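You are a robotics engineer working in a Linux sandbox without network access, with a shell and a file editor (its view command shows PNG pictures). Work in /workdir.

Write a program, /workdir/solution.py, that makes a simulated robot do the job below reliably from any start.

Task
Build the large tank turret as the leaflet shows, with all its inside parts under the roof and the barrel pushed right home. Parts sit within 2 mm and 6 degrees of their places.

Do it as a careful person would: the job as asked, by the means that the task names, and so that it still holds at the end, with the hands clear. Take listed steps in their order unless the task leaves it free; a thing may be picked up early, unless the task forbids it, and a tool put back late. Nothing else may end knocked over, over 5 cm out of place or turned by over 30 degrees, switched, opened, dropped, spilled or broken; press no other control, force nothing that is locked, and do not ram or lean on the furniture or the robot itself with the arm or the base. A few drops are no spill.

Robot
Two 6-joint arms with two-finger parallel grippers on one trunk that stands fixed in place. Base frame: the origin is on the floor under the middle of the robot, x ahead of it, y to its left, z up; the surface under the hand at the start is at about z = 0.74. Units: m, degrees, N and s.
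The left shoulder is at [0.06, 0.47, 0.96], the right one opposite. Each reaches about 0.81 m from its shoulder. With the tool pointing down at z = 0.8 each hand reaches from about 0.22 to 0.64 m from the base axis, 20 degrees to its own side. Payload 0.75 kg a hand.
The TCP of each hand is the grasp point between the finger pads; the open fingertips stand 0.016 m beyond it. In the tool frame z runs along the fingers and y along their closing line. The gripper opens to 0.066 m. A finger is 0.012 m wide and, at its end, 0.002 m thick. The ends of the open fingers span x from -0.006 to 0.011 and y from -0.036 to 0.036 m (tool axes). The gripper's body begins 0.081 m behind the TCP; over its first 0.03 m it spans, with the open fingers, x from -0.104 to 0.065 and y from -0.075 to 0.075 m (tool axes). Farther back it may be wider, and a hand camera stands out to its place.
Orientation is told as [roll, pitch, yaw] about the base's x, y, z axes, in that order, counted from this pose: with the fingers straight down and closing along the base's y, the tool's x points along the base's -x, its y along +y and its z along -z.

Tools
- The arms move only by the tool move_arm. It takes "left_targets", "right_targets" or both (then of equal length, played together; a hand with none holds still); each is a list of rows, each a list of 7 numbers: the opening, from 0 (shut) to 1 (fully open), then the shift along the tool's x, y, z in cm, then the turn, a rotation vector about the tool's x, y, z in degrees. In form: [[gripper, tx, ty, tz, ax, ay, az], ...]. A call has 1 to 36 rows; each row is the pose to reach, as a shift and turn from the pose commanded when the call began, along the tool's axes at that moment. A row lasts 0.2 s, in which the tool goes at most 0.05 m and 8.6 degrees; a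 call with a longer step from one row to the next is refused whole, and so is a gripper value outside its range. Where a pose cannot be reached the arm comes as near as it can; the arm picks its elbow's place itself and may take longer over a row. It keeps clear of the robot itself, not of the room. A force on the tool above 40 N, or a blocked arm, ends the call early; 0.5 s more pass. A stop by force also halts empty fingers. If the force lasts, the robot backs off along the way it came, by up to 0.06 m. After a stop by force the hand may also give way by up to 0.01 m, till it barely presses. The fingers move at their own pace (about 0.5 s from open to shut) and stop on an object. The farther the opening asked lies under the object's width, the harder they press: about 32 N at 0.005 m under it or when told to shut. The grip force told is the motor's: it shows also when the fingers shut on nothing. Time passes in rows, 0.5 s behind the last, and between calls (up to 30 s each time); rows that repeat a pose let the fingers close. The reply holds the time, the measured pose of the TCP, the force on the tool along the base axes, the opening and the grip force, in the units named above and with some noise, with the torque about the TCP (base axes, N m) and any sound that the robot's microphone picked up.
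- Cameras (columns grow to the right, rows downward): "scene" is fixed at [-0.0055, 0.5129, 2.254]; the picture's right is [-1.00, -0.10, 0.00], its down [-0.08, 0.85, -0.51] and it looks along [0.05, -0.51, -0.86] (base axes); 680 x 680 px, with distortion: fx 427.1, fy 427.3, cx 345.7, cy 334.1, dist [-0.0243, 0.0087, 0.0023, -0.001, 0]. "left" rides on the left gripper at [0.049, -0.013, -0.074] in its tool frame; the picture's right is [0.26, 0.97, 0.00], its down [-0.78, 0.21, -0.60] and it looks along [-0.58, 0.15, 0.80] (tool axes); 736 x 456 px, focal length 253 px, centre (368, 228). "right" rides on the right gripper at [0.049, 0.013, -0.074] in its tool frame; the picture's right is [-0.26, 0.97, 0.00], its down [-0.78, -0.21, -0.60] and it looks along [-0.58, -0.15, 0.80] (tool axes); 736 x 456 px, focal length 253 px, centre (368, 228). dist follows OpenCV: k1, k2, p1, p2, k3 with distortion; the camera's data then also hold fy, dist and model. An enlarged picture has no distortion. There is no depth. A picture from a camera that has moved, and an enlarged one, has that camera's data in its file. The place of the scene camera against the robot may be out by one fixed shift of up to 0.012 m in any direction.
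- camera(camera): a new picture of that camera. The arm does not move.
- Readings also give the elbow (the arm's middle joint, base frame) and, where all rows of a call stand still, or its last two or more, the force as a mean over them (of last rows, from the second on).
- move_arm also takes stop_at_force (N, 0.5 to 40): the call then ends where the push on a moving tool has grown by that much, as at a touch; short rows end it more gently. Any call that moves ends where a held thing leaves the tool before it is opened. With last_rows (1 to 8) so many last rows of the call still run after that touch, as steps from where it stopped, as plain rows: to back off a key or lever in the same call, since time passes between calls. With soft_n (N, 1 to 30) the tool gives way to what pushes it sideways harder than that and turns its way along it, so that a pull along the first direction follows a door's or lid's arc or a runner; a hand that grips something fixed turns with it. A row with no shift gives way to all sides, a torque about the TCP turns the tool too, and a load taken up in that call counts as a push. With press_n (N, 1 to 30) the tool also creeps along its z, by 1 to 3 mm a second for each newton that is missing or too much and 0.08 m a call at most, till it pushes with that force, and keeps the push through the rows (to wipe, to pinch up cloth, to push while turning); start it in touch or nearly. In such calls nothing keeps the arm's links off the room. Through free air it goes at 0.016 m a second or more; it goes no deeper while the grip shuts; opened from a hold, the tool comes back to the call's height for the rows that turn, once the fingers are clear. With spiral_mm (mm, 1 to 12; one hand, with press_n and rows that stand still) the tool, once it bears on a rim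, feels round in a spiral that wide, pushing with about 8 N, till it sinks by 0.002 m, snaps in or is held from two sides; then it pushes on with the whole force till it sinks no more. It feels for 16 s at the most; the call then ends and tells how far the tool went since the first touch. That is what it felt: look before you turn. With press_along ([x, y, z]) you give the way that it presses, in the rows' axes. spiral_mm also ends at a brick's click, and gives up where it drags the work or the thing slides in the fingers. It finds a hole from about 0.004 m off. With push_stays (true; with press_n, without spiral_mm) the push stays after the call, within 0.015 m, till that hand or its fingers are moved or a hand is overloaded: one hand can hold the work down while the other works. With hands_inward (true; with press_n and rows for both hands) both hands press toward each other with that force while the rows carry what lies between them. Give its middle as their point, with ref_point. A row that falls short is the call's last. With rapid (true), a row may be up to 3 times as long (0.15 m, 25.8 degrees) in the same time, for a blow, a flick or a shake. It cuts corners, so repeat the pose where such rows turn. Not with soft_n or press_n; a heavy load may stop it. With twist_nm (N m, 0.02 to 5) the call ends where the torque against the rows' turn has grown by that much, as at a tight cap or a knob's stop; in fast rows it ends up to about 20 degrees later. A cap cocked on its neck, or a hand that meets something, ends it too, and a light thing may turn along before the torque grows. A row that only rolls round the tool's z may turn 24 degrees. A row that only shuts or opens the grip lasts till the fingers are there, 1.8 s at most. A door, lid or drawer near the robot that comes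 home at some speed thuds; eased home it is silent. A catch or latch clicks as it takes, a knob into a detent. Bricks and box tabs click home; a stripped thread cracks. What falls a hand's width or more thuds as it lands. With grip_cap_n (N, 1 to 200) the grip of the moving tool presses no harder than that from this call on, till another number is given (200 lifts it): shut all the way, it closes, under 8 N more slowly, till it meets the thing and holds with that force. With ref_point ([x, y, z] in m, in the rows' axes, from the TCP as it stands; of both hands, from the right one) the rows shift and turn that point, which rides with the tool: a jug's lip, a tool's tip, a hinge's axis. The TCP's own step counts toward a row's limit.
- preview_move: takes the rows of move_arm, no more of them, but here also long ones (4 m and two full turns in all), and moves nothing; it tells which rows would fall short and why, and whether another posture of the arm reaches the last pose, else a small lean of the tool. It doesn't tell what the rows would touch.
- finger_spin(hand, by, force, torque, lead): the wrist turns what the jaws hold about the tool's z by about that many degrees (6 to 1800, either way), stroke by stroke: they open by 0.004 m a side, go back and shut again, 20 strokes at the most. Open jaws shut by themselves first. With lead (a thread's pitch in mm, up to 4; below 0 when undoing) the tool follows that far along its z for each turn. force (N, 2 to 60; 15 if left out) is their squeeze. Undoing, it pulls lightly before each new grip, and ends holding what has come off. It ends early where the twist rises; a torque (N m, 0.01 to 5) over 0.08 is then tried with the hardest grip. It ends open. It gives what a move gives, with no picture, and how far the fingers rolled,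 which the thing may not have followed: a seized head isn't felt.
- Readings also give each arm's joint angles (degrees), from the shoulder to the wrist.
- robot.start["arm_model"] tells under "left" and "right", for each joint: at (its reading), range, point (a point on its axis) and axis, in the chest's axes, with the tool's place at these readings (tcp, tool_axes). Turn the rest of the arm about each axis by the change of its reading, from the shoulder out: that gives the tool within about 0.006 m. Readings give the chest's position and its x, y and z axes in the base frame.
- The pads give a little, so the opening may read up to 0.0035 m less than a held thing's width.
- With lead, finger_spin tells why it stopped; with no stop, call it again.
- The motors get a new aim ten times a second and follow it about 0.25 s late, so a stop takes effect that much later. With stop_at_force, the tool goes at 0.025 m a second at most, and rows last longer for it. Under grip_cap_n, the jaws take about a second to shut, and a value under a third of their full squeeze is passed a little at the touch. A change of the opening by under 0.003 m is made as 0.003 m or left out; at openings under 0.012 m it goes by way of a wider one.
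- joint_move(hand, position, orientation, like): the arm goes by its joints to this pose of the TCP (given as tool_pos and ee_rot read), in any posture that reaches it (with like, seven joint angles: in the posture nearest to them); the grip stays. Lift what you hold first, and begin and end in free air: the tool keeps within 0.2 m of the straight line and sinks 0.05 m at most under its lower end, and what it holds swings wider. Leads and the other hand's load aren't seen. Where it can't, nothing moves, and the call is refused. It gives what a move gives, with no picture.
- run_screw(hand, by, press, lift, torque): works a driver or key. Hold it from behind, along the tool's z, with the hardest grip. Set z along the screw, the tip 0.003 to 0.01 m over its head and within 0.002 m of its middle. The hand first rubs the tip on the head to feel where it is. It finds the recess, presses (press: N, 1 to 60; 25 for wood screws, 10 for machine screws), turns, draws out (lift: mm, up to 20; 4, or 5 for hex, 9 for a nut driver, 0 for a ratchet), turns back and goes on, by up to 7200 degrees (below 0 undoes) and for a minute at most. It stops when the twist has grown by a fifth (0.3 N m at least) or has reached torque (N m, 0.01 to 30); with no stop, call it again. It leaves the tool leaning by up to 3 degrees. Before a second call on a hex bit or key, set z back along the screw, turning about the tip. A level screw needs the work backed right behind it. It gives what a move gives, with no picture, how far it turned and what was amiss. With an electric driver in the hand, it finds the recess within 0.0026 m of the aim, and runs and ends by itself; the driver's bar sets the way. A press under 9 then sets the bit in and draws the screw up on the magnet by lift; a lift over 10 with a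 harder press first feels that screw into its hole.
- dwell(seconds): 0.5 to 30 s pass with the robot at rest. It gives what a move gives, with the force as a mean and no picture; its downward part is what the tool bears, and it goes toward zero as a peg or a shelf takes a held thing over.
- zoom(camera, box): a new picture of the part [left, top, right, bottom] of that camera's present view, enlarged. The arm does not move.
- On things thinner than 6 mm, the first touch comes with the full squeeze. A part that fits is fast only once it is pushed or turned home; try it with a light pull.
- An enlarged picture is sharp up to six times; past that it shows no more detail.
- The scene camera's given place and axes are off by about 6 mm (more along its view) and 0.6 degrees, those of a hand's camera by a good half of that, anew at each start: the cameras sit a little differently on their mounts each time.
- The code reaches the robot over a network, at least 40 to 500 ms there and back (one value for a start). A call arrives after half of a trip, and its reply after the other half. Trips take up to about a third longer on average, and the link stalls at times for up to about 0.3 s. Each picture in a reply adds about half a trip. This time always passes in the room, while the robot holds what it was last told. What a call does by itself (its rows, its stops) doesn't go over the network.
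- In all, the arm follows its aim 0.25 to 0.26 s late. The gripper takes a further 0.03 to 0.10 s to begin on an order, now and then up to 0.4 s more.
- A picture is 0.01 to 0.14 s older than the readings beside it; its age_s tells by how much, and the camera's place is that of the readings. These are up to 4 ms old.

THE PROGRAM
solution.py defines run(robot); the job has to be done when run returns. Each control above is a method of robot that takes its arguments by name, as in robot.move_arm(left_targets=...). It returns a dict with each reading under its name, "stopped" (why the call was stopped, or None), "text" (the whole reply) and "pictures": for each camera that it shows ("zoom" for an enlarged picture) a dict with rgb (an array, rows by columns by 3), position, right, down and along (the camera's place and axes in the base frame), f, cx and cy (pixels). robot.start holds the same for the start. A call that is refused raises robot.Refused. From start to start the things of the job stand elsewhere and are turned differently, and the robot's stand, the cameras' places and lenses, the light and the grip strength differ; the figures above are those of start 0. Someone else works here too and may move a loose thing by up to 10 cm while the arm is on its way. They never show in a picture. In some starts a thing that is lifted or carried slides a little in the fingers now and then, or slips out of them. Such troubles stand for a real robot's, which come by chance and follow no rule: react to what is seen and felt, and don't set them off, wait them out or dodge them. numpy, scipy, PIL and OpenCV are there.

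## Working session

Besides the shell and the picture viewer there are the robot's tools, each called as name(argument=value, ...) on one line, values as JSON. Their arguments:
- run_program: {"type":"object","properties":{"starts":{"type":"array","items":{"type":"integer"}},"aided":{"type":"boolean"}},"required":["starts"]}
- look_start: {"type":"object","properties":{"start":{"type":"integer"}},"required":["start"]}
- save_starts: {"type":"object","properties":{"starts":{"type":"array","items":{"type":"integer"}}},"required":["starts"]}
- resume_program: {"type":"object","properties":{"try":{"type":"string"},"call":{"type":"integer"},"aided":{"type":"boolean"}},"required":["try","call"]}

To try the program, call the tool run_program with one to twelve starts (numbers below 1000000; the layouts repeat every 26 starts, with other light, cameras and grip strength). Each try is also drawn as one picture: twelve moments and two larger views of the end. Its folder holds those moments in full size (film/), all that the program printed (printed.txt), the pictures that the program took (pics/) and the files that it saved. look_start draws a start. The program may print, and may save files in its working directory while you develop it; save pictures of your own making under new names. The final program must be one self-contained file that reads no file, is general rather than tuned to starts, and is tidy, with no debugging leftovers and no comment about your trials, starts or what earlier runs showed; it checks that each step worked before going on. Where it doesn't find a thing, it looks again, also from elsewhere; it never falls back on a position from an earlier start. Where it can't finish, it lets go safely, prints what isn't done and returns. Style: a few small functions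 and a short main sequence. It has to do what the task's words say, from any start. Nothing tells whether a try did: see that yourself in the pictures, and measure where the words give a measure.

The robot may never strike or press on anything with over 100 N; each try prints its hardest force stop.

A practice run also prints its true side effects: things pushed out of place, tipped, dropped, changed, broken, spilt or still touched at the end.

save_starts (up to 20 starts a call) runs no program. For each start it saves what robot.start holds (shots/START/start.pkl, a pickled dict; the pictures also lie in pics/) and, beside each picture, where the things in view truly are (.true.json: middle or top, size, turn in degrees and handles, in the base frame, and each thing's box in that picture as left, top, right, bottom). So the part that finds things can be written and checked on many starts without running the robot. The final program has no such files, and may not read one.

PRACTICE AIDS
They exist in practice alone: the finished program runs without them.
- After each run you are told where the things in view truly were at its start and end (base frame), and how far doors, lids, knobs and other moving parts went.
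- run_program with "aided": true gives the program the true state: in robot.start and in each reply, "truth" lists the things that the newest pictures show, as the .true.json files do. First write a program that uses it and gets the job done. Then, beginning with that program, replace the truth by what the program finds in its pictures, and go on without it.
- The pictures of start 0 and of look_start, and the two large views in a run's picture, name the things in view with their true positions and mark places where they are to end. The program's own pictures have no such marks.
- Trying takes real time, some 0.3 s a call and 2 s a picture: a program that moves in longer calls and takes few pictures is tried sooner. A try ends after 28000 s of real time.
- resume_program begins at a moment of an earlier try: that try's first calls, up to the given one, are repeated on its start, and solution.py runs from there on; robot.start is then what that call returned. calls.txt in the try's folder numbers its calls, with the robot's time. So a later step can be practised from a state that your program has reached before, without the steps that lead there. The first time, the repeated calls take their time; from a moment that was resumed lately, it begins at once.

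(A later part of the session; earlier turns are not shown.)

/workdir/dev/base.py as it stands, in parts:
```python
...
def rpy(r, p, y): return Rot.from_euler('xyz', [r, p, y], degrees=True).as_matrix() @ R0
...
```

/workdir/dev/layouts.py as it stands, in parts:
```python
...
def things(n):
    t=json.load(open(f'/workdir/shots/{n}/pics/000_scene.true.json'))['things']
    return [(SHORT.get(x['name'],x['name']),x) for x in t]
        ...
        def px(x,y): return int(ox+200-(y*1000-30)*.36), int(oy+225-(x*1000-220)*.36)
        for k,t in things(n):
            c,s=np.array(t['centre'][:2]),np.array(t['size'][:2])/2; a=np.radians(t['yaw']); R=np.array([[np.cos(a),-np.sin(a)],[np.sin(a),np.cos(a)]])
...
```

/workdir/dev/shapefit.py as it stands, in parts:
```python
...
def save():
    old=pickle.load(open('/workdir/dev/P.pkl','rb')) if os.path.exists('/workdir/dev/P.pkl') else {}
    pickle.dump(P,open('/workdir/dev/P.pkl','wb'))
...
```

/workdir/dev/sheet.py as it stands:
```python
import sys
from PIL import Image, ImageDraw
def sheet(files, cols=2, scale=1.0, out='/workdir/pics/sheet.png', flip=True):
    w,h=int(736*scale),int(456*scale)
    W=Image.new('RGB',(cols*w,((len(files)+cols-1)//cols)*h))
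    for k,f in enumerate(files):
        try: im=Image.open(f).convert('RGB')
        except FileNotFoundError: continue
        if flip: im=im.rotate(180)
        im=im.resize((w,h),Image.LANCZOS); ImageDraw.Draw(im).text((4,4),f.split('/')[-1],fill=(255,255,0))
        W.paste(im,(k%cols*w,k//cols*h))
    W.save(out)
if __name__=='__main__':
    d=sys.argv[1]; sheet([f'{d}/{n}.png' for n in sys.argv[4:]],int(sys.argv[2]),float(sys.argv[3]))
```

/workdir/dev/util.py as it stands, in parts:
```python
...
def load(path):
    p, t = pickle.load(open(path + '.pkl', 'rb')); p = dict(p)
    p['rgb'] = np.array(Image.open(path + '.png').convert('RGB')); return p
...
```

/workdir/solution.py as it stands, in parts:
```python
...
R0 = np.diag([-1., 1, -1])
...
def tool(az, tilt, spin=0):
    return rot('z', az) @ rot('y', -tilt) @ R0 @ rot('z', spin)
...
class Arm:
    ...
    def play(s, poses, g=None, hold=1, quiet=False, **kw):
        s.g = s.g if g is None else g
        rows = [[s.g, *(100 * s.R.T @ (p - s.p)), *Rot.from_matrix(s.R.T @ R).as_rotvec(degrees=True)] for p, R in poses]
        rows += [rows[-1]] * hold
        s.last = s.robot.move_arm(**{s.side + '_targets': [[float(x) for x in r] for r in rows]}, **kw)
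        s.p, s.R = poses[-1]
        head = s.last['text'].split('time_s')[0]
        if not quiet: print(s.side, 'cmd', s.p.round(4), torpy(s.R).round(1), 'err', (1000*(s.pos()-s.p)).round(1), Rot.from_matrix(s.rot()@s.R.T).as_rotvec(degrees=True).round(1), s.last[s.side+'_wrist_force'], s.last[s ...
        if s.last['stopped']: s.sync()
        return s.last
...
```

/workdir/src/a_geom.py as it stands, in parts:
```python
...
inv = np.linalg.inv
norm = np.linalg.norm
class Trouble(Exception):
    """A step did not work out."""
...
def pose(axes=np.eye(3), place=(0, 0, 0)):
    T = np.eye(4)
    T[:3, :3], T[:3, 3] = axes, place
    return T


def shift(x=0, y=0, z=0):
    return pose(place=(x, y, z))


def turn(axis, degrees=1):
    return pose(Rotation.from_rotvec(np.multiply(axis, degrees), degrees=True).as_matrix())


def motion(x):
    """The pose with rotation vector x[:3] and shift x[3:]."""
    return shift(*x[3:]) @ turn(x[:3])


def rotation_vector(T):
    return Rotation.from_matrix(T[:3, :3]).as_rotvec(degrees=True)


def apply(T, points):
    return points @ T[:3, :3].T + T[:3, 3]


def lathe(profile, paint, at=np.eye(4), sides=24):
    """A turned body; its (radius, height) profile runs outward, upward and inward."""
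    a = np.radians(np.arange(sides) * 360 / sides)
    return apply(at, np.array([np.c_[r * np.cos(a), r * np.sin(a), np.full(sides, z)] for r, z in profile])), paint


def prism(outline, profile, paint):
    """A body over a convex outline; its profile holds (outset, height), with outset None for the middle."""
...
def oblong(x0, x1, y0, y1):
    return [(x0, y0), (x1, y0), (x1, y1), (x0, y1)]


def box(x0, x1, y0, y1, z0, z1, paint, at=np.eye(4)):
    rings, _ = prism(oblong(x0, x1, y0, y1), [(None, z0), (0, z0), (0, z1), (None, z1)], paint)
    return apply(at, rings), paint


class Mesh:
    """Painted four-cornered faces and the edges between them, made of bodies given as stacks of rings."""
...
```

```bash
cd /workdir; sed -i "s/        for k,t in things(n):\$/        for k,t in [a for a in things(n) if 'size' in a[1]]:/" dev/layouts.py; python3 dev/layouts.py; python3 - <<'E'
import sys; sys.path.insert(0,'/workdir/dev')
from layouts import *
for n in range(26):
    for k,t in things(n):
        if k in('turret leaflet',) or 'size' not in t: print(n,t)
E
```

```text
1 {'name': 'turret leaflet', 'centre': [0.704, -0.019, 0.873], 'size': [0.42, 0.193, 0.265], 'yaw': -89.0, 'tilt': 0, 'foot_top_z': [0.74, 1.005], 'box': [47, 313, 163, 464]}
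1 {'name': 'duster', 'centre': [0.531, -0.662, 0.756], 'corners': [[0.433, -0.654, 0.743], [0.464, -0.735, 0.76], [0.622, -0.722, 0.743], [0.633, -0.588, 0.742]], 'top_z': 0.801, 'own_corners': [[0.473, -0.726, 0.741], [0.433, -0.654, 0.743], [0.617, -0.644, 0.741], [0.597, -0.731, 0.741]], 'lies_open': 0.27, 'box': [188, 246, 231, 274]}
4 {'name': 'turret leaflet', 'centre': [0.759, 0.071, 0.873], 'size': [0.42, 0.193, 0.265], 'yaw': -101.0, 'tilt': 0, 'foot_top_z': [0.74, 1.005], 'box': [524, 78, 621, 171]}
10 {'name': 'turret leaflet', 'centre': [0.738, 0.061, 0.873], 'size': [0.42, 0.193, 0.265], 'yaw': -96.0, 'tilt': 0, 'foot_top_z': [0.74, 1.005], 'box': [54, 313, 178, 464]}
13 {'name': 'turret leaflet', 'centre': [0.698, -0.03, 0.873], 'size': [0.42, 0.193, 0.265], 'yaw': -90.0, 'tilt': 0, 'foot_top_z': [0.74, 1.005], 'box': [54, 252, 174, 351]}
25 {'name': 'turret leaflet', 'centre': [0.752, 0.086, 0.873], 'size': [0.42, 0.193, 0.265], 'yaw': -103.0, 'tilt': 0, 'foot_top_z': [0.74, 1.005], 'box': [445, 63, 513, 155]}
```

View /workdir/pics/layouts.png

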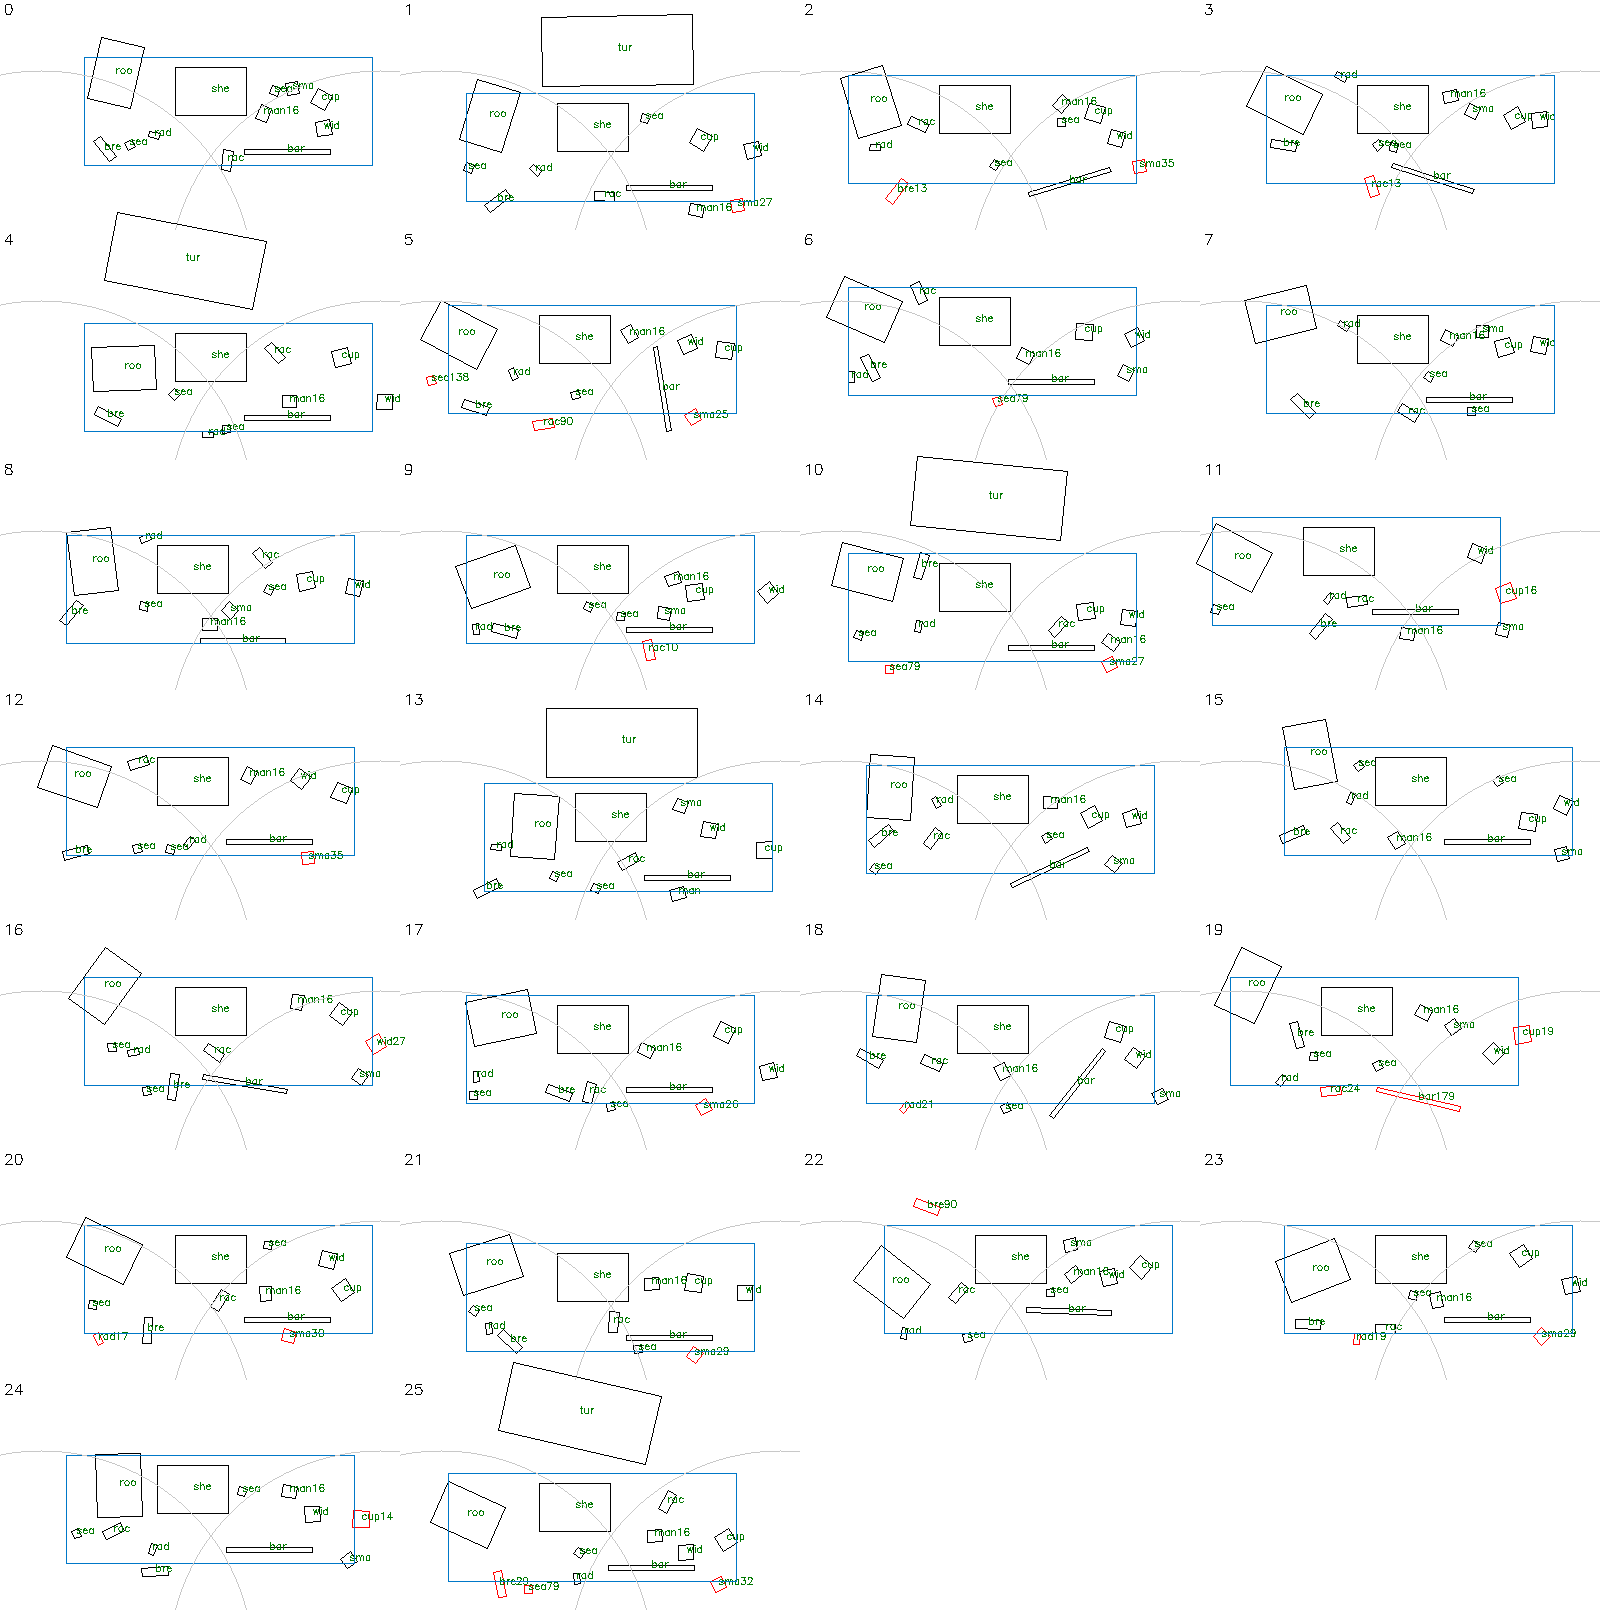

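```bash
cd /workdir; python3 - <<'E'
import sys; sys.path.insert(0,'dev')
from sheet import sheet
sheet(['shots/3/pics/000_left.png','shots/3/pics/000_right.png','shots/17/pics/000_left.png','shots/20/pics/000_right.png'],2,.8,flip=False)
E
ls runs/012_start1 | head -20; cat runs/012_start1/calls.txt | head -5; cat solution.py | sed -n '/^def run/,$p'
```

```text
calls.txt
film
film.png
pics
printed.txt
solution.py
1 1.9 s move_arm
2 3.0 s move_arm
3 4.4 s dwell
4 5.8 s dwell
5 7.1 s dwell
def run(robot):
    a=Arm(robot,'left'); side='left'
    a.swing([0.42,0.17,0.86], tool(-30,0), hold=1)
    q0=ik(side,a.p,a.R); sg=np.array([1,1,-1,1,1,1]); d=np.array([.28,.75,.45,.2,.2,.35])
    np.set_printoptions(suppress=True,precision=1,floatmode='fixed',sign=' ',linewidth=200)
    ref=[a.pos()]
    def show(tag,r): print(tag.ljust(8),'%.1f'%r['time_s'],(np.array(r['left_tool_pos'])-ref[0])*1000,np.delete(r['left_joint angles'],2)-ik(side,a.p,a.R),np.array(r['left_wrist_force']))
    show('move',a.play([fk(side,q0+2*sg)],hold=0,quiet=True)); ref[0]=a.pos()
    for k in range(5): show('dwell',robot.dwell(seconds=.5))
    show('dwell5',robot.dwell(seconds=5))
    for k in range(6): show('still',a.play([fk(side,q0+2*sg)],hold=0,quiet=True))
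    for k in range(6): show('centred',a.play([fk(side,q0+(2-d)*sg)],hold=0,quiet=True))
    a.go(a.p-[0,0,.02],quiet=True); ref[0]=a.pos()
    for k in range(14): show('down1',a.go(a.p-[0,0,.001],hold=0,quiet=True))
    for k in range(8): show('down3',a.go(a.p-[0,0,.003],step=.0005,hold=0,quiet=True))
    a.go(a.p*[1,1,0]+[0,0,.772],g=0,quiet=True); ref[0]=a.pos(); print(ref)
    for k in range(14): show('touch',a.go(a.p-[0,0,.002],hold=0,quiet=True))
    a.go(a.p*[1,1,0]+[0,0,.80],quiet=True)
    for n in (3,6):
        a.go(a.p*[1,1,0]+[0,0,.775],quiet=True)
        r=a.go(a.p-[0,0,.03],step=.003,stop_at_force=n,quiet=True); show('stop',r); print(r['text'])
        a.go(a.p*[1,1,0]+[0,0,.80],quiet=True)
    a.go(a.p*[1,1,0]+[0,0,.770],quiet=True)
    r=a.go(hold=10,press_n=4,quiet=True); show('press',r); print(r['text'])
    show('after',robot.dwell(seconds=.5))
    a.go(a.p+[0,0,.05])
```

View /workdir/pics/sheet.png

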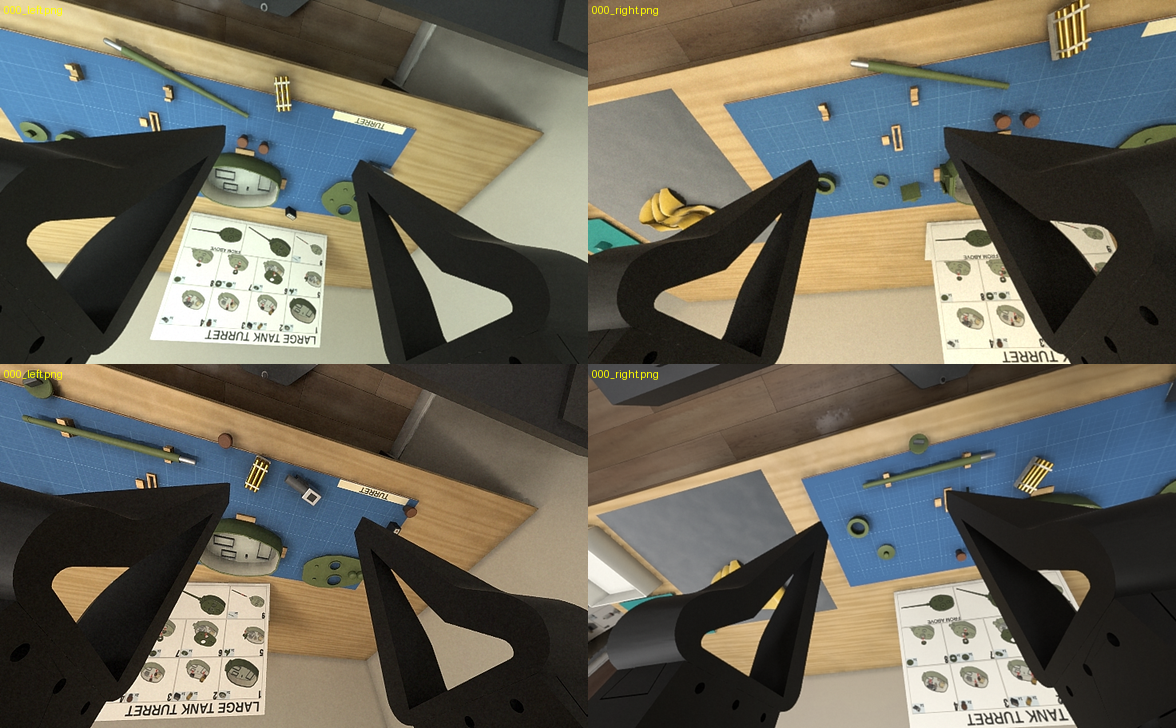

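```bash
cd /workdir; python3 - <<'E'
import pickle, numpy as np
np.set_printoptions(suppress=True,linewidth=200,precision=4)
for n in range(0,26,2):
    s=pickle.load(open(f'shots/{n}/start.pkl','rb')); p=s['pictures']
    print(n,s['chest position'],s['chest axes'][0],[ (p[c]['f'],p[c]['cx'],p[c]['cy'],'dist' in p[c]) for c in ('left','right')],s['arm_model']['left']['point'][1],s['left_tool_pos'],s['right_tool_pos'])
E
```

```text
0 [0.0, -0.0001, 0.96] [1.0, 0.0004, 0.0] [(253.0, 368.0, 228.0, False), (253.0, 368.0, 228.0, False)] [0.06, 0.47, 0.0] [0.33, 0.1277, 1.0398] [0.3145, -0.1612, 1.08]
2 [0.0001, -0.0, 0.96] [1.0, 0.0, 0.0] [(253.0, 368.0, 228.0, False), (253.0, 368.0, 228.0, False)] [0.06, 0.47, 0.0] [0.3411, 0.0887, 0.9668] [0.3148, -0.1605, 1.0294]
4 [0.0, -0.0002, 0.9601] [1.0, 0.0, 0.0] [(253.0, 368.0, 228.0, False), (253.0, 368.0, 228.0, False)] [0.06, 0.47, 0.0] [0.3515, 0.0294, 0.9891] [0.4157, -0.364, 1.0341]
6 [0.0002, -0.0003, 0.9598] [1.0, 0.0004, 0.0] [(253.0, 368.0, 228.0, False), (253.0, 368.0, 228.0, False)] [0.06, 0.47, 0.0] [0.2356, 0.668, 1.0075] [0.386, -0.157, 0.9677]
8 [0.0, 0.0002, 0.96] [1.0, 0.0, 0.0] [(253.0, 368.0, 228.0, False), (253.0, 368.0, 228.0, False)] [0.06, 0.47, 0.0] [0.2726, 0.0966, 1.0798] [0.3245, -0.1391, 1.0187]
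10 [-0.0001, -0.0, 0.9599] [1.0, 0.0, 0.0] [(253.0, 368.0, 228.0, False), (253.0, 368.0, 228.0, False)] [0.06, 0.47, 0.0] [0.3359, 0.1086, 0.9934] [0.3257, -0.1366, 1.0379]
12 [0.0001, -0.0001, 0.9599] [1.0, 0.0004, 0.0] [(253.0, 368.0, 228.0, False), (253.0, 368.0, 228.0, False)] [0.06, 0.47, 0.0] [0.3171, 0.1565, 1.0627] [0.3148, -0.1595, 1.0713]
14 [-0.0, -0.0, 0.9599] [1.0, 0.0, 0.0] [(253.0, 368.0, 228.0, False), (253.0, 368.0, 228.0, False)] [0.06, 0.47, 0.0] [0.3389, 0.0991, 0.9978] [0.3311, -0.1217, 1.0375]
16 [-0.0001, 0.0, 0.96] [1.0, 0.0, 0.0] [(253.0, 368.0, 228.0, False), (253.0, 368.0, 228.0, False)] [0.06, 0.47, 0.0] [0.3402, 0.0953, 1.0217] [0.4459, -0.3311, 1.0163]
18 [-0.0001, -0.0002, 0.9601] [1.0, 0.0, 0.0] [(253.0, 368.0, 228.0, False), (253.0, 368.0, 228.0, False)] [0.06, 0.47, 0.0] [0.2706, 0.1049, 1.0787] [0.3741, -0.257, 1.0094]
20 [-0.0002, 0.0002, 0.9601] [1.0, 0.0004, 0.0] [(253.0, 368.0, 228.0, False), (253.0, 368.0, 228.0, False)] [0.06, 0.47, 0.0] [0.3508, 0.0363, 0.9933] [0.319, -0.271, 1.0632]
22 [-0.0001, -0.0001, 0.9601] [1.0, 0.0, 0.0] [(253.0, 368.0, 228.0, False), (253.0, 368.0, 228.0, False)] [0.06, 0.47, 0.0] [0.2755, 0.0899, 1.0678] [0.2695, -0.1053, 1.0811]
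24 [0.0001, 0.0001, 0.9599] [1.0, 0.0, 0.0] [(253.0, 368.0, 228.0, False), (253.0, 368.0, 228.0, False)] [0.06, 0.47, 0.0] [0.338, 0.1045, 1.0261] [0.3304, -0.122, 1.0003]
```

```bash
cd /workdir; ls runs/007_start10 | head -12; python3 - <<'E'
import pickle, numpy as np, glob, json
np.set_printoptions(suppress=True,linewidth=200,precision=4)
for n in ['runs/007_start10/'+x for x in ('radio_0','radio_0z')]+['runs/006_start10/shell_a','runs/006_start10/shell_az0']:
    try: print(n,pickle.load(open(n+'.pkl','rb'))[0])
    except Exception as e: print(e)
import sys; sys.path.insert(0,'dev')
exec(open('src/a_geom.py').read())
import base
for side in ('left','right'):
  Ms=[]
  for n in range(26):
    s=pickle.load(open(f'shots/{n}/start.pkl','rb')); p=s['pictures'][side]
    u,_,v=np.linalg.svd(np.array([p['right'],p['down'],p['along']]).T); C=pose(u@v,p['position']*1000)
    M=inv(pose(base.rpy(*s[side+'_ee_rot']),np.array(s[side+'_tool_pos'])*1000))@C
    Ms.append(np.r_[Rotation.from_matrix(M[:3,:3]).as_euler('ZXZ',degrees=True),M[:3,3]])
  print(side,np.mean(Ms,0),np.std(Ms,0))
E
```

```text
barrel_0.pkl
barrel_0.png
barrel_0_r.pkl
barrel_0z.pkl
barrel_0z.png
barrel_1.pkl
barrel_1.png
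barrel_1_r.pkl
barrel_1z.pkl
barrel_1z.png
barrel_2.pkl
barrel_2.png
runs/007_start10/radio_0 {'position': array([0.3419, 0.2571, 0.9371]), 'right': array([ 0.0877,  0.9962, -0.0044]), 'down': array([ 0.8032, -0.0682,  0.5917]), 'along': array([ 0.5891, -0.0555, -0.8061]), 'f': 253.0, 'cx': 368.0, 'cy': 228.0, 'age_s': 0.045}
runs/007_start10/radio_0z {'position': array([0.3419, 0.257 , 0.9371]), 'right': array([ 0.0878,  0.9961, -0.0045]), 'down': array([ 0.8031, -0.0681,  0.5919]), 'along': array([ 0.5893, -0.0556, -0.8059]), 'f': 1266.5, 'cx': 345.5, 'cy': 771.2, 'age_s': 0.043}
runs/006_start10/shell_a {'position': array([0.4388, 0.1266, 0.9725]), 'right': array([ 0.4272,  0.9029, -0.0494]), 'down': array([ 0.6362, -0.2613,  0.726 ]), 'along': array([ 0.6426, -0.3415, -0.686 ]), 'f': 253.0, 'cx': 368.0, 'cy': 228.0, 'age_s': 0.022, 'rgb': array([[[ 62,  88, 122],
        [ 73,  98, 135],
        [ 71,  97, 136],
        ...,
        [ 90,  96,  59],
        [ 87,  94,  58],
        [ 90,  93,  63]],

       [[ 71, 100, 133],
        [ 77, 103, 137],
        [ 75, 104, 138],
        ...,
        [ 89,  94,  59],
        [ 89,  96,  60],
        [ 88,  92,  59]],

       [[ 75,  99, 137],
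        [ 73,  98, 135],
        [ 72,  99, 136],
        ...,
        [ 91,  96,  60],
        [ 91,  97,  60],
        [ 90,  93,  56]],

       ...,

       [[ 39,  38,  32],
        [ 40,  37,  32],
        [ 40,  37,  32],
        ...,
        [ 19,  16,  14],
        [ 23,  22,  18],
        [ 30,  29,  25]],

       [[ 35,  35,  27],
        [ 36,  33,  28],
        [ 41,  38,  32],
        ...,
        [ 21,  19,  16],
        [ 21,  21,  17],
        [ 25,  20,  17]],

       [[ 32,  31,  27],
        [ 35,  30,  27],
        [ 39,  35,  32],
        ...,
        [ 22,  17,  16],
        [ 25,  23,  18],
        [ 26,  20,  17]]], shape=(456, 736, 3), dtype=uint8)}
runs/006_start10/shell_az0 {'position': array([0.4386, 0.1266, 0.9722]), 'right': array([ 0.4272,  0.9029, -0.0491]), 'down': array([ 0.6365, -0.2617,  0.7256]), 'along': array([ 0.6423, -0.3413, -0.6864]), 'f': 1325.8, 'cx': 850.2, 'cy': 728.6, 'age_s': 0.045, 'rgb': array([[[ 96, 138, 184],
        [104, 147, 190],
        [103, 146, 189],
        ...,
        [202, 191, 179],
        [196, 190, 174],
        [193, 187, 171]],

       [[ 92, 134, 183],
        [ 96, 139, 184],
        [ 99, 141, 184],
        ...,
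        [197, 191, 178],
        [194, 189, 174],
        [195, 192, 175]],

       [[ 91, 132, 181],
        [ 95, 137, 184],
        [ 98, 141, 185],
        ...,
        [196, 192, 176],
        [194, 190, 175],
        [196, 192, 173]],

       ...,

       [[ 30,  39,  43],
        [ 29,  37,  45],
        [ 27,  31,  41],
        ...,
        [151, 139, 119],
        [151, 139, 118],
        [149, 140, 120]],

       [[ 28,  36,  45],
        [ 30,  36,  45],
        [ 28,  31,  41],
        ...,
        [150, 138, 118],
        [146, 134, 115],
        [145, 133, 114]],

       [[ 27,  35,  43],
        [ 24,  30,  39],
        [ 29,  34,  42],
        ...,
        [147, 133, 115],
        [143, 133, 116],
        [144, 134, 116]]], shape=(456, 736, 3), dtype=uint8)}
left [-104.8261   36.6345  -13.8473   48.6555  -13.0578  -74.1421] [  0.099    0.0546 179.3795   0.8415   0.9563   0.1747]
right [-75.1657  36.6436 -41.5296  48.7972  12.9301 -74.049 ] [  0.0958   0.0589 175.0572   0.973    0.7944   0.1677]
```

```bash
cd /workdir; cat > src/b_shapes.py <<'E'


# ---------------------------------------------------------------- the kit, the board and the hand

GREEN, BROWN, BRASS, RED, BLACK, GREY, WHITE, STEEL, WOOD, BLUE = range(10)
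ALONG_X, ALONG_Y, DOWN = turn(Y, 90), turn(X, -90), turn(Y, 180)
TABLE, BOARD_TOP, BOARD_HALF, GRID = 740, 748, np.array([150, 400]), 49.85
RIM = [(87.5, 25.1), (78.5, 38.5), (61.5, 50.2), (34.8, 59.4), (-1.1, 61.5), (-31.8, 55.4), (-59.2, 47.2),
       (-78.6, 36.5), (-87.5, 19.1)]
RIM += [(x, -y) for x, y in RIM[::-1]]
RACK_AT, RADIO_AT, BREECH_AT, PEGS_AT = (-54.3, 0), (28, 36.4), (41.4, 0), [(-14, 30), (-14, -30)]
CUPOLA_AT, HATCH_AT = (-2.2, 27.1), (5.8, -27.9)


def rod(radius, z0, z1, paint, at=np.eye(4), sides=12):
    return lathe([(0, z0), (radius, z0), (radius, z1), (0, z1)], paint, at, sides)


def frame(x, y, a, b):
    return prism(oblong(x - a, x + a, y - b, y + b), [(.3, 4), (2.1, 4), (2.1, 10.5), (1.8, 10.5), (.3, 8.5), (.3, 4)], GREY)


def ring(at, inner, outer):
    return lathe([(inner, 3), (outer, 3), (outer, 6), (inner + 1, 6), (inner, 5), (inner, 3)], GREEN, shift(*at))


SHELL = Mesh(
    prism(RIM, [(None, 0), (2.4, 0), (5.6, 10), (4.7, 20), (2.4, 35), (0, 50), (-3.3, 50), (1.4, 20), (-3.7, 4), (None, 4)],
          [GREEN] * 6 + [WHITE] * 3),
    frame(*RACK_AT, 13, 28), frame(*RADIO_AT, 15, 8), frame(*BREECH_AT, 20, 10),
    *[lathe([(0, 4), (3, 4), (3, 14.7), (1.8, 16), (0, 16)], GREY, shift(*at), 12) for at in PEGS_AT],
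    box(88, 94.5, -24, 24, 0, 46.5, GREEN), box(94.5, 103, -24, 24, 0, 6.5, GREEN),
    *[box(94.5, 100.5, y, y + 3.7, 6.5, 39, GREEN) for y in (-24, 20.3)],
    *[box(100.5, 103, y, y + 11, 6.5, 39, GREEN) for y in (-24, 13)])
ROOF = Mesh(
    prism(RIM, [(None, -6), (-5.2, -6), (-3.2, 0), (0, 0), (0, 3), (None, 3)], [GREY] * 2 + [GREEN] * 3),
    ring(CUPOLA_AT, 18.3, 23), ring(HATCH_AT, 13.3, 17.3),
    *[lathe([(0, 3), (11, 3), (11, 13.5), (10, 15.3), (6, 17.1), (0, 17.7)], GREEN, shift(x), 16) for x in (-46.2, -69.3)],
    *[rod(4.5, 3, 6.4, GREEN, shift(53.2, y)) for y in (-24, 24)])
RADIO = Mesh(box(-15, 15, -8, 8, 0, 27, BLACK), box(-12, 12, -5, 5, 27, 27.1, WHITE),
             *[rod(2.4, 27.1, 27.4, RED, shift(x), 8) for x in (-7.5, 0, 7.5)])
RACK = Mesh(box(-13, 13, -28, 28, 0, 10, WHITE), *[box(-12.9, 12.9, y - 1.5, y + 1.5, 10, 30, WHITE) for y in (-18, 18)],
            *[rod(4, -28, 28, BRASS, shift(x, 0, z) @ ALONG_Y) for x in (-8.6, 0, 8.6) for z in (15, 24.5)])
SEAT = Mesh(lathe([(0, 10), (3, 10), (3, 1.5), (4.5, 0), (8, 0), (8, 14), (9.2, 14), (11, 15.8), (11, 24.2), (9.2, 26), (0, 26)],
                  [GREY] * 5 + [BROWN] * 5))
BREECH = Mesh(box(-20, 20, -10, 10, 0, 21.7, BLACK), box(-33.6, -5, -12, 12, 12.6, 37, STEEL),
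              box(-26.5, -12, -7, 7, 37, 37.1, BLACK), rod(8, -5, 38, GREY, shift(z=28) @ ALONG_X, 24))
CUPOLA = Mesh(lathe([(15, -6), (16.8, -6), (18, -4.7), (18, 0), (23, 0), (23, 16), (16.3, 16), (15, 14.7), (15, 0), (15, -6)],
                    [GREY] * 3 + [GREEN] * 5 + [GREY], sides=30),
              *[box(22, 23.4, -4, 4, 9, 11, BLACK, turn(Z, a)) for a in range(0, 360, 60)])
WIDE_HATCH = Mesh(lathe([(0, -6), (13.5, -6), (14.7, -4.7), (14.7, 0), (21, 0), (21, 2), (6.5, 3.6), (6.5, 10), (6.5, 12),
                         (6.5, 13.5), (5, 15), (0, 15)], [GREY] * 3 + [GREEN] * 4 + [BLACK] + [GREEN] * 3))
SMALL_HATCH = Mesh(lathe([(0, -6), (11.8, -6), (13, -4.7), (13, 0), (17, 0), (17, 2), (16, 3), (0, 3)], [GREY] * 3 + [GREEN] * 4),
                   box(-9.3, 9.3, -2.5, 2.5, 3, 12.8, GREY))
MANTLET = Mesh(box(0, 5, -20, 20, 0, 38, GREEN),
               lathe([(0, 5), (11, 5), (11, 31.5), (6.3, 31.5), (4.65, 30), (4.65, 7), (0, 7)], GREEN, shift(z=19) @ ALONG_X))
BARREL = Mesh(lathe([(0, -25), (3.3, -25), (4.5, -23.8), (4.5, 0), (6.6, 0), (4.3, 205), (4.8, 205), (4.8, 212), (0, 212)],
                    [STEEL] * 3 + [GREEN] * 5, sides=16))
FINGERTIP = 16.5
FINGER = [(-55, -32, 29, 5, 25), (-42, -25, 25, 5, 25), (-26, -16.7, 16.8, 4, 19.3), (FINGERTIP, -1.4, 8.4, 0, 1.9)]


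def fingers(opening, sections=FINGER):
    """Both fingers in the tool frame, from sections (z, back, front, inner face, outer face)."""
    bodies = []
    for side in (1, -1):
        rings = [np.c_[oblong(x0, x1, *sorted(side * (opening / 2 + np.array([y0, y1])))), [z] * 4]
                 for z, x0, x1, y0, y1 in sections]
        bodies.append((np.array([0 * rings[0] + rings[0].mean(0), *rings, 0 * rings[0] + rings[-1].mean(0)]), BLACK))
    return Mesh(*bodies)
E
cat > dev/cover.py <<'E'
exec(open('/workdir/src/a_geom.py').read()); exec(open('/workdir/src/b_shapes.py').read())
import pickle,sys
from PIL import Image
ims=[]
for n,side in ((3,'left'),(20,'right')):
    s=pickle.load(open(f'/workdir/shots/{n}/start.pkl','rb')); im=s['pictures'][side]['rgb'].copy()
    M=pose(Rotation.from_euler('ZXZ',[-104.83 if side=='left' else -75.17,36.64,180],degrees=True).as_matrix(),[49,-13 if side=='left' else 13,-74])
    F=apply(inv(M),fingers(66).faces)
    for f in F:
        if f[:,2].min()>1: cv2.polylines(im,[(f[:,:2]/f[:,2:]*253+[368,228]).astype(int)],True,(255,0,255))
    print(F[...,2].min())
    ims.append(im)
Image.fromarray(np.hstack(ims)).save('/workdir/pics/sheet.png')
E
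python3 dev/cover.py
```

```text
19.91006437563523
19.910064375635244
```

View /workdir/pics/sheet.png

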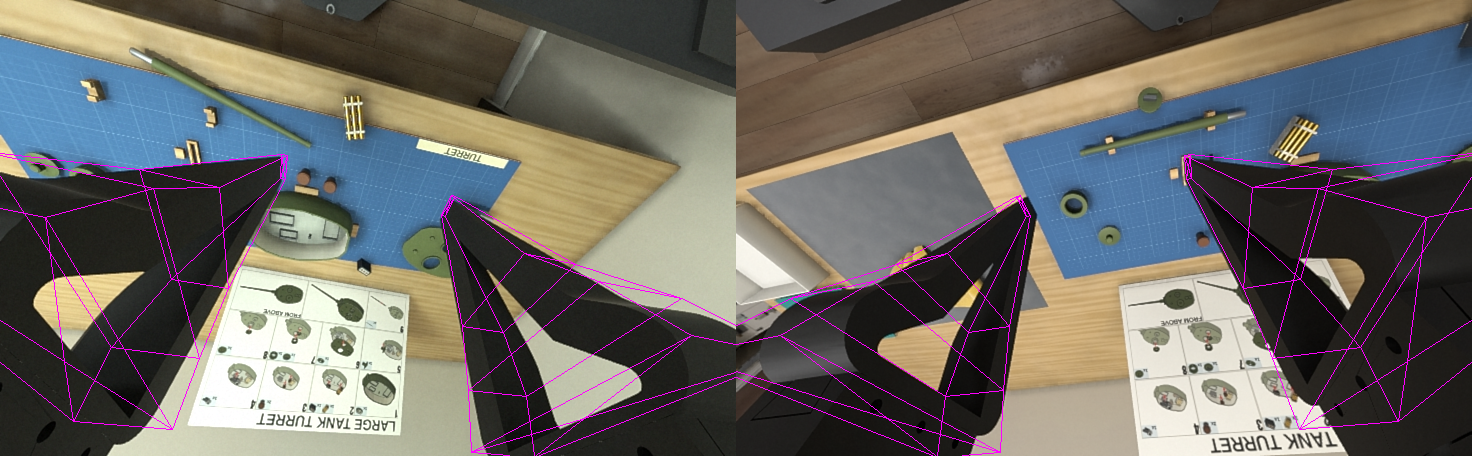

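```bash
cd /workdir; cat > src/d_arm.py <<'E'


# ---------------------------------------------------------------- the arms

JOINT_LOW, JOINT_HIGH = np.array([-165, -95, 22, -140, 15, -168]), np.array([165, 67, 165, 140, 122, 168])
UPPER_ARM, FOREARM, WRIST, FULL_OPEN = np.array([60, 0, 300]), 300, 200, 66
FRICTION = np.array([.28, .8, .45, .2, .2, .35])


def between(A, B, share):
    """The pose that lies this share of the straight way from A to B."""
    step = inv(A) @ B
    return A @ motion(share * np.r_[rotation_vector(step), step[:3, 3]])


def gap(A, B, lever=100):
    """How far two poses are apart, a turn being counted at the end of a lever."""
    step = inv(A) @ B
    return norm(step[:3, 3]) + lever * np.radians(norm(rotation_vector(step)))


class Arm:
    """One arm, moved so as to make up for the sag and the friction of its joints."""

    def __init__(self, robot, side):
        self.robot, self.side, self.sign = robot, side, 1 if side == 'left' else -1
        self.shoulder = np.array([60, 470 * self.sign, 960])
        self.offsets, self.sag, self.play = np.zeros(6), np.zeros(6), np.ones(6)
        self.grip = FULL_OPEN
        self.read(robot.start)
        self.command = self.reading
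        self.told_mount = inv(self.reading) @ camera_pose(robot.start['pictures'][side])
        self.mount = self.told_mount

    def forward(self, q):
        elbow = shift(*self.shoulder) @ turn(Z, q[0]) @ turn(Y, q[1]) @ shift(*UPPER_ARM) @ turn(Y, q[2])
        return elbow @ shift(z=FOREARM) @ pose(Rotation.from_euler('ZYZ', q[3:], degrees=True).as_matrix()) @ shift(z=WRIST)

    def inverse(self, T):
        """Joint angles for one pose or a stack of poses; beyond its reach the arm is stretched."""
        w = T[..., :3, 3] - WRIST * T[..., :3, 2] - self.shoulder
        upper, crank = norm(UPPER_ARM), np.arctan2(UPPER_ARM[0], UPPER_ARM[2])
        bend = np.arccos(np.clip(((w * w).sum(-1) - upper ** 2 - FOREARM ** 2) / (2 * upper * FOREARM), -1, 1))
        lift = np.arctan2(norm(w[..., :2], axis=-1), w[..., 2]) - np.arctan2(FOREARM * np.sin(bend), upper + FOREARM * np.cos(bend))
        swing = np.arctan2(w[..., 1], w[..., 0])
        R = np.swapaxes(Rotation.from_euler('ZY', np.stack([swing, lift + bend], -1)).as_matrix(), -1, -2) @ T[..., :3, :3]
        wrist = np.arctan2(R[..., 1, 2], R[..., 0, 2]), np.arccos(np.clip(R[..., 2, 2], -1, 1)), np.arctan2(R[..., 2, 1], -R[..., 2, 0])
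        return np.degrees(np.stack([swing, lift - crank, bend + crank, *wrist], -1))

    def spare(self, T):
        """Degrees that the tightest joint has left at these poses."""
        q = self.inverse(T) - self.offsets
        return np.minimum(q - JOINT_LOW, JOINT_HIGH - q).min(-1)

    def read(self, reply):
        angles, place = reply[self.side + '_ee_rot'], reply[self.side + '_tool_pos']
        self.reading = pose(Rotation.from_euler('xyz', angles, degrees=True).as_matrix(), 1000 * np.array(place)) @ DOWN
        self.joints = self.inverse(self.reading) + self.offsets
        self.tool = self.forward(self.joints)
        self.opening = 1000 * reply[self.side + '_opening']
        self.reply = reply

    def send(self, joint_rows):
        """Commands true joint angles, row by row, in steps that the robot takes."""
        poses = [self.command]
        for q in joint_rows:
            A, B = poses[-1], self.forward(q - self.offsets + self.sag)
            n = int(max(norm(B[:3, 3] - A[:3, 3]) / 48, norm(rotation_vector(inv(A) @ B)) / 8.3)) + 1
            poses += [between(A, B, k / n) for k in range(1, n + 1)]
        for k in range(1, len(poses), 36):
            steps = inv(self.command) @ np.array(poses[k:k + 36])
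            rows = [[self.grip / FULL_OPEN, *S[:3, 3] / 10, *rotation_vector(S)] for S in steps]
            self.read(self.robot.move_arm(**{self.side + '_targets': np.array(rows).tolist()}))
            self.command = self.command @ steps[-1]
            if self.reply['stopped']:
                self.command = self.reading
                raise Trouble(f"the {self.side} arm was stopped: {self.reply['stopped']}")

    def lead(self, q):
        """By how much each joint trails its command; the shoulder's friction grows with its load."""
        reach = norm(self.forward(q)[:2, 3] - self.shoulder[:2])
        return FRICTION * self.play * [1, reach / 480, 1, 1, 1, 1]

    def follow(self, path, learn=True):
        """Goes through joint angles, leading each joint against its friction, and ends with no pull on them."""
        path = np.array(path)
        ways = np.clip(np.diff(np.vstack([self.joints, path]), axis=0) / .02, -1, 1)
        rows = [q + self.lead(q) * way for q, way in zip(path, ways)]
        self.send(rows + rows[-1:] * 3 + [path[-1]])
        if learn:
            miss = np.clip(path[-1] - self.joints, -1, 1) * np.abs(ways[-1])
            self.sag += .5 * miss
            self.play = np.clip(self.play + .25 * miss * ways[-1] / FRICTION, .4, 2)

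    def glide(self, T, step=10, learn=True):
        """Goes straight to a pose, by that many millimetres a row."""
        n = int(gap(self.tool, T) / step) + 1
        self.follow(self.inverse(np.array([between(self.tool, T, k / n) for k in range(1, n + 1)])), learn)

    def settle(self, T, within=.6):
        for _ in range(5):
            if gap(self.tool, T) < within:
                return
            self.glide(T, 5)

    def travel(self, T, ceiling=900):
        """Goes up, across by the joints, and down to a pose."""
        a, b = self.joints, self.inverse(T)
        z0, z1 = self.tool[2, 3], T[2, 3]
        top = max(min(ceiling, max(z0, z1) + gap(self.tool, T) / 3), min(z0, z1))
        over = [self.forward(q) for q in np.linspace(a, b, int(np.abs(b - a).max() / 4) + 2)]
        over = [shift(z=max(top - P[2, 3], 0)) @ P for P in over]
        down = [between(over[-1], T, s) for s in (.4, .7, .9, 1)]
        self.follow(self.inverse(np.array(over + down)))

    def set_grip(self, opening):
        self.grip = float(np.clip(opening, 0, FULL_OPEN))
        self.send([self.joints] * 4)


def camera_pose(data):
    return pose(Rotation.from_matrix(np.array([data['right'], data['down'], data['along']]).T).as_matrix(), 1000 * np.array(data['position']))


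def hand(x, y, z, heading=0, lean=0, roll=0):
    """The tool pointing down, turned to a heading, its tip leaning ahead and to the left."""
    return shift(x, y, z) @ turn(Z, heading) @ turn(Y, -lean) @ turn(X, roll) @ DOWN
E
cat > dev/mk.sh <<'E'
#!/bin/bash
# usage: mk.sh file... : concatenates into solution.py
cd /workdir; cat "$@" > solution.py; python3 -c "import ast;ast.parse(open('solution.py').read())" && wc -l solution.py
E
chmod +x dev/mk.sh
cat > dev/x_ctl.py <<'E'

def run(robot):
    np.set_printoptions(suppress=True,precision=2,floatmode='fixed',sign=' ',linewidth=200)
    a=Arm(robot,'left'); rng=np.random.default_rng(0)
    def err(T): return np.r_[a.tool[:3,3]-T[:3,3], rotation_vector(a.tool@inv(T))]
    for T in [hand(420,170,830,-30),hand(330,400,830,40),hand(440,100,830,-90,10),hand(420,170,830,0)]:
        a.travel(T); print('travel',err(T),a.sag,a.play)
        for k in range(4):
            a.glide(T,5); print('   fix',err(T))
        U=shift(z=-20)@T; a.glide(U,4); print('  down',err(U))
        E=[]
        for k in range(6):
            V=shift(*rng.normal(0,1,2),-k)@U; a.glide(V,4); E.append(err(V))
        print('  small rms',np.sqrt(np.mean(np.square(E),0)))
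        V=shift(z=-8)@a.tool; a.glide(V,2); print('  down',err(V),a.sag,a.play)
    T=hand(420,170,900,-30); P=a.forward(a.inverse(T))
    r=robot.joint_move(hand='left',position=list(T[:3,3]/1000),orientation=list(Rotation.from_matrix((T@DOWN)[:3,:3]).as_euler('xyz',degrees=True)))
    print(r['text'][:300]); a.read(r); a.command=T; a.sag*=0
    for k in range(6):
        V=shift(z=10*(-1)**k)@T; a.glide(V,5); print('   jm',err(V),a.sag)
    print(r['time_s'])
E
dev/mk.sh src/a_geom.py src/d_arm.py dev/x_ctl.py
```

```text
268 solution.py
```

run_program(starts=[3], aided=true)

```text
start 3: the program crashed; ended at 0 s after 0 calls; force stops 0; side effects: none; picture: runs/013_start3/film.png
truly, at the start (base frame, m): model breech middle [0.441, 0.353, 0.766], turned -99.0 degrees; model radio middle [0.631, 0.194, 0.761], turned 58.0 degrees; stowage rack middle [0.327, 0.108, 0.761], turned -73.0 degrees; round turret seat middle [0.441, 0.091, 0.761], turned -50.0 degrees; round turret seat middle [0.435, 0.047, 0.761], turned -13.0 degrees; turret roof middle [0.566, 0.35, 0.76], turned -116.0 degrees; turret cupola middle [0.517, -0.288, 0.759], turned 120.0 degrees; wide cupola hatch middle [0.512, -0.358, 0.758], turned 96.0 degrees; small roof hatch middle [0.536, -0.172, 0.757], turned -116.0 degrees; turret mantlet middle [0.577, -0.111, 0.763], turned 11.0 degrees; model barrel middle [0.349, -0.062, 0.754], turned 72.0 degrees; turret project board middle [0.485, 0.0, 0.752], turned -90.0 degrees; large turret shell middle [0.54, 0.049, 0.773], turned -90.0 degrees
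truly, at the end (base frame, m): model breech middle [0.441, 0.353, 0.766], turned -99.0 degrees; model radio middle [0.631, 0.194, 0.761], turned 58.0 degrees; stowage rack middle [0.327, 0.108, 0.761], turned -73.0 degrees; round turret seat middle [0.441, 0.091, 0.761], turned -50.0 degrees; round turret seat middle [0.435, 0.047, 0.761], turned -13.0 degrees; turret roof middle [0.566, 0.35, 0.76], turned -116.0 degrees; turret cupola middle [0.517, -0.288, 0.759], turned 120.0 degrees; wide cupola hatch middle [0.512, -0.358, 0.758], turned 96.0 degrees; small roof hatch middle [0.536, -0.172, 0.757], turned -116.0 degrees; turret mantlet middle [0.577, -0.111, 0.763], turned 11.0 degrees; model barrel middle [0.349, -0.062, 0.754], turned 72.0 degrees; turret project board middle [0.485, 0.0, 0.752], turned -90.0 degrees; large turret shell middle [0.54, 0.049, 0.773], turned -90.0 degrees
Traceback (most recent call last):
  File "solution.py", line 251, in run
    a=Arm(robot,'left'); rng=np.random.default_rng(0)
  File "solution.py", line 150, in __init__
    self.read(robot.start)
    ~~~~~~~~~^^^^^^^^^^^^^
  File "solution.py", line 177, in read
    self.reading = pose(Rotation.from_euler('xyz', angles, degrees=True).as_matrix(), 1000 * np.array(place)) @ DOWN
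                                                                                                                ^^^^
NameError: name 'DOWN' is not defined
```

```bash
cd /workdir; dev/mk.sh src/a_geom.py src/b_shapes.py src/d_arm.py dev/x_ctl.py; cat > dev/mock.py <<'E'
"kinematic stand-in for the robot, to catch plain errors before a real try"
import pickle, numpy as np, sys
from scipy.spatial.transform import Rotation as Rot
class Mock:
    Refused=RuntimeError
    def __init__(s,n=3):
        s.start=pickle.load(open(f'/workdir/shots/{n}/start.pkl','rb')); s.r=dict(s.start); s.n=0
    def move_arm(s,**k):
        s.n+=1; s.r=dict(s.r)
        for side in ('left','right'):
            rows=k.get(side+'_targets')
            if not rows: continue
            a=np.array([[0]*7]+rows); assert len(rows)<=36
            assert np.linalg.norm(np.diff(a[:,1:4],axis=0),axis=1).max()<=5
            R=Rot.from_rotvec(a[:,4:],degrees=True); assert np.degrees((R[:-1].inv()*R[1:]).magnitude()).max()<=8.6
            D=np.diag([-1.,1,-1]); R0=Rot.from_euler('xyz',s.r[side+'_ee_rot'],degrees=True).as_matrix()@D
            s.r[side+'_tool_pos']=list(s.r[side+'_tool_pos']+R0@a[-1,1:4]/100)
            s.r[side+'_ee_rot']=list(Rot.from_matrix(R0@R[-1].as_matrix()@D).as_euler('xyz',degrees=True)); s.r[side+'_opening']=.066*a[-1,0]
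        return s.r
    def joint_move(s,hand,position,orientation,like=None):
        s.r=dict(s.r); s.r[hand+'_tool_pos']=position; s.r[hand+'_ee_rot']=orientation; return s.r
    def camera(s,camera): return s.start
    def zoom(s,camera,box): return dict(s.start,pictures={'zoom':s.start['pictures'][camera]})
    def dwell(s,seconds): return s.r
if __name__=='__main__':
    import runpy,os; os.makedirs('/tmp/mock',exist_ok=True); os.chdir('/tmp/mock')
    runpy.run_path('/workdir/solution.py')['run'](Mock())
E
python3 dev/mock.py | tail -3
```

```text
338 solution.py
   jm [-0.00  0.00  0.00  0.00  0.00 -0.00] [-0.00  0.00 -0.00  0.00  0.00 -0.00]
   jm [ 0.00 -0.00  0.00 -0.00 -0.00 -0.00] [-0.00  0.00 -0.00  0.00  0.00 -0.00]
0.0
```

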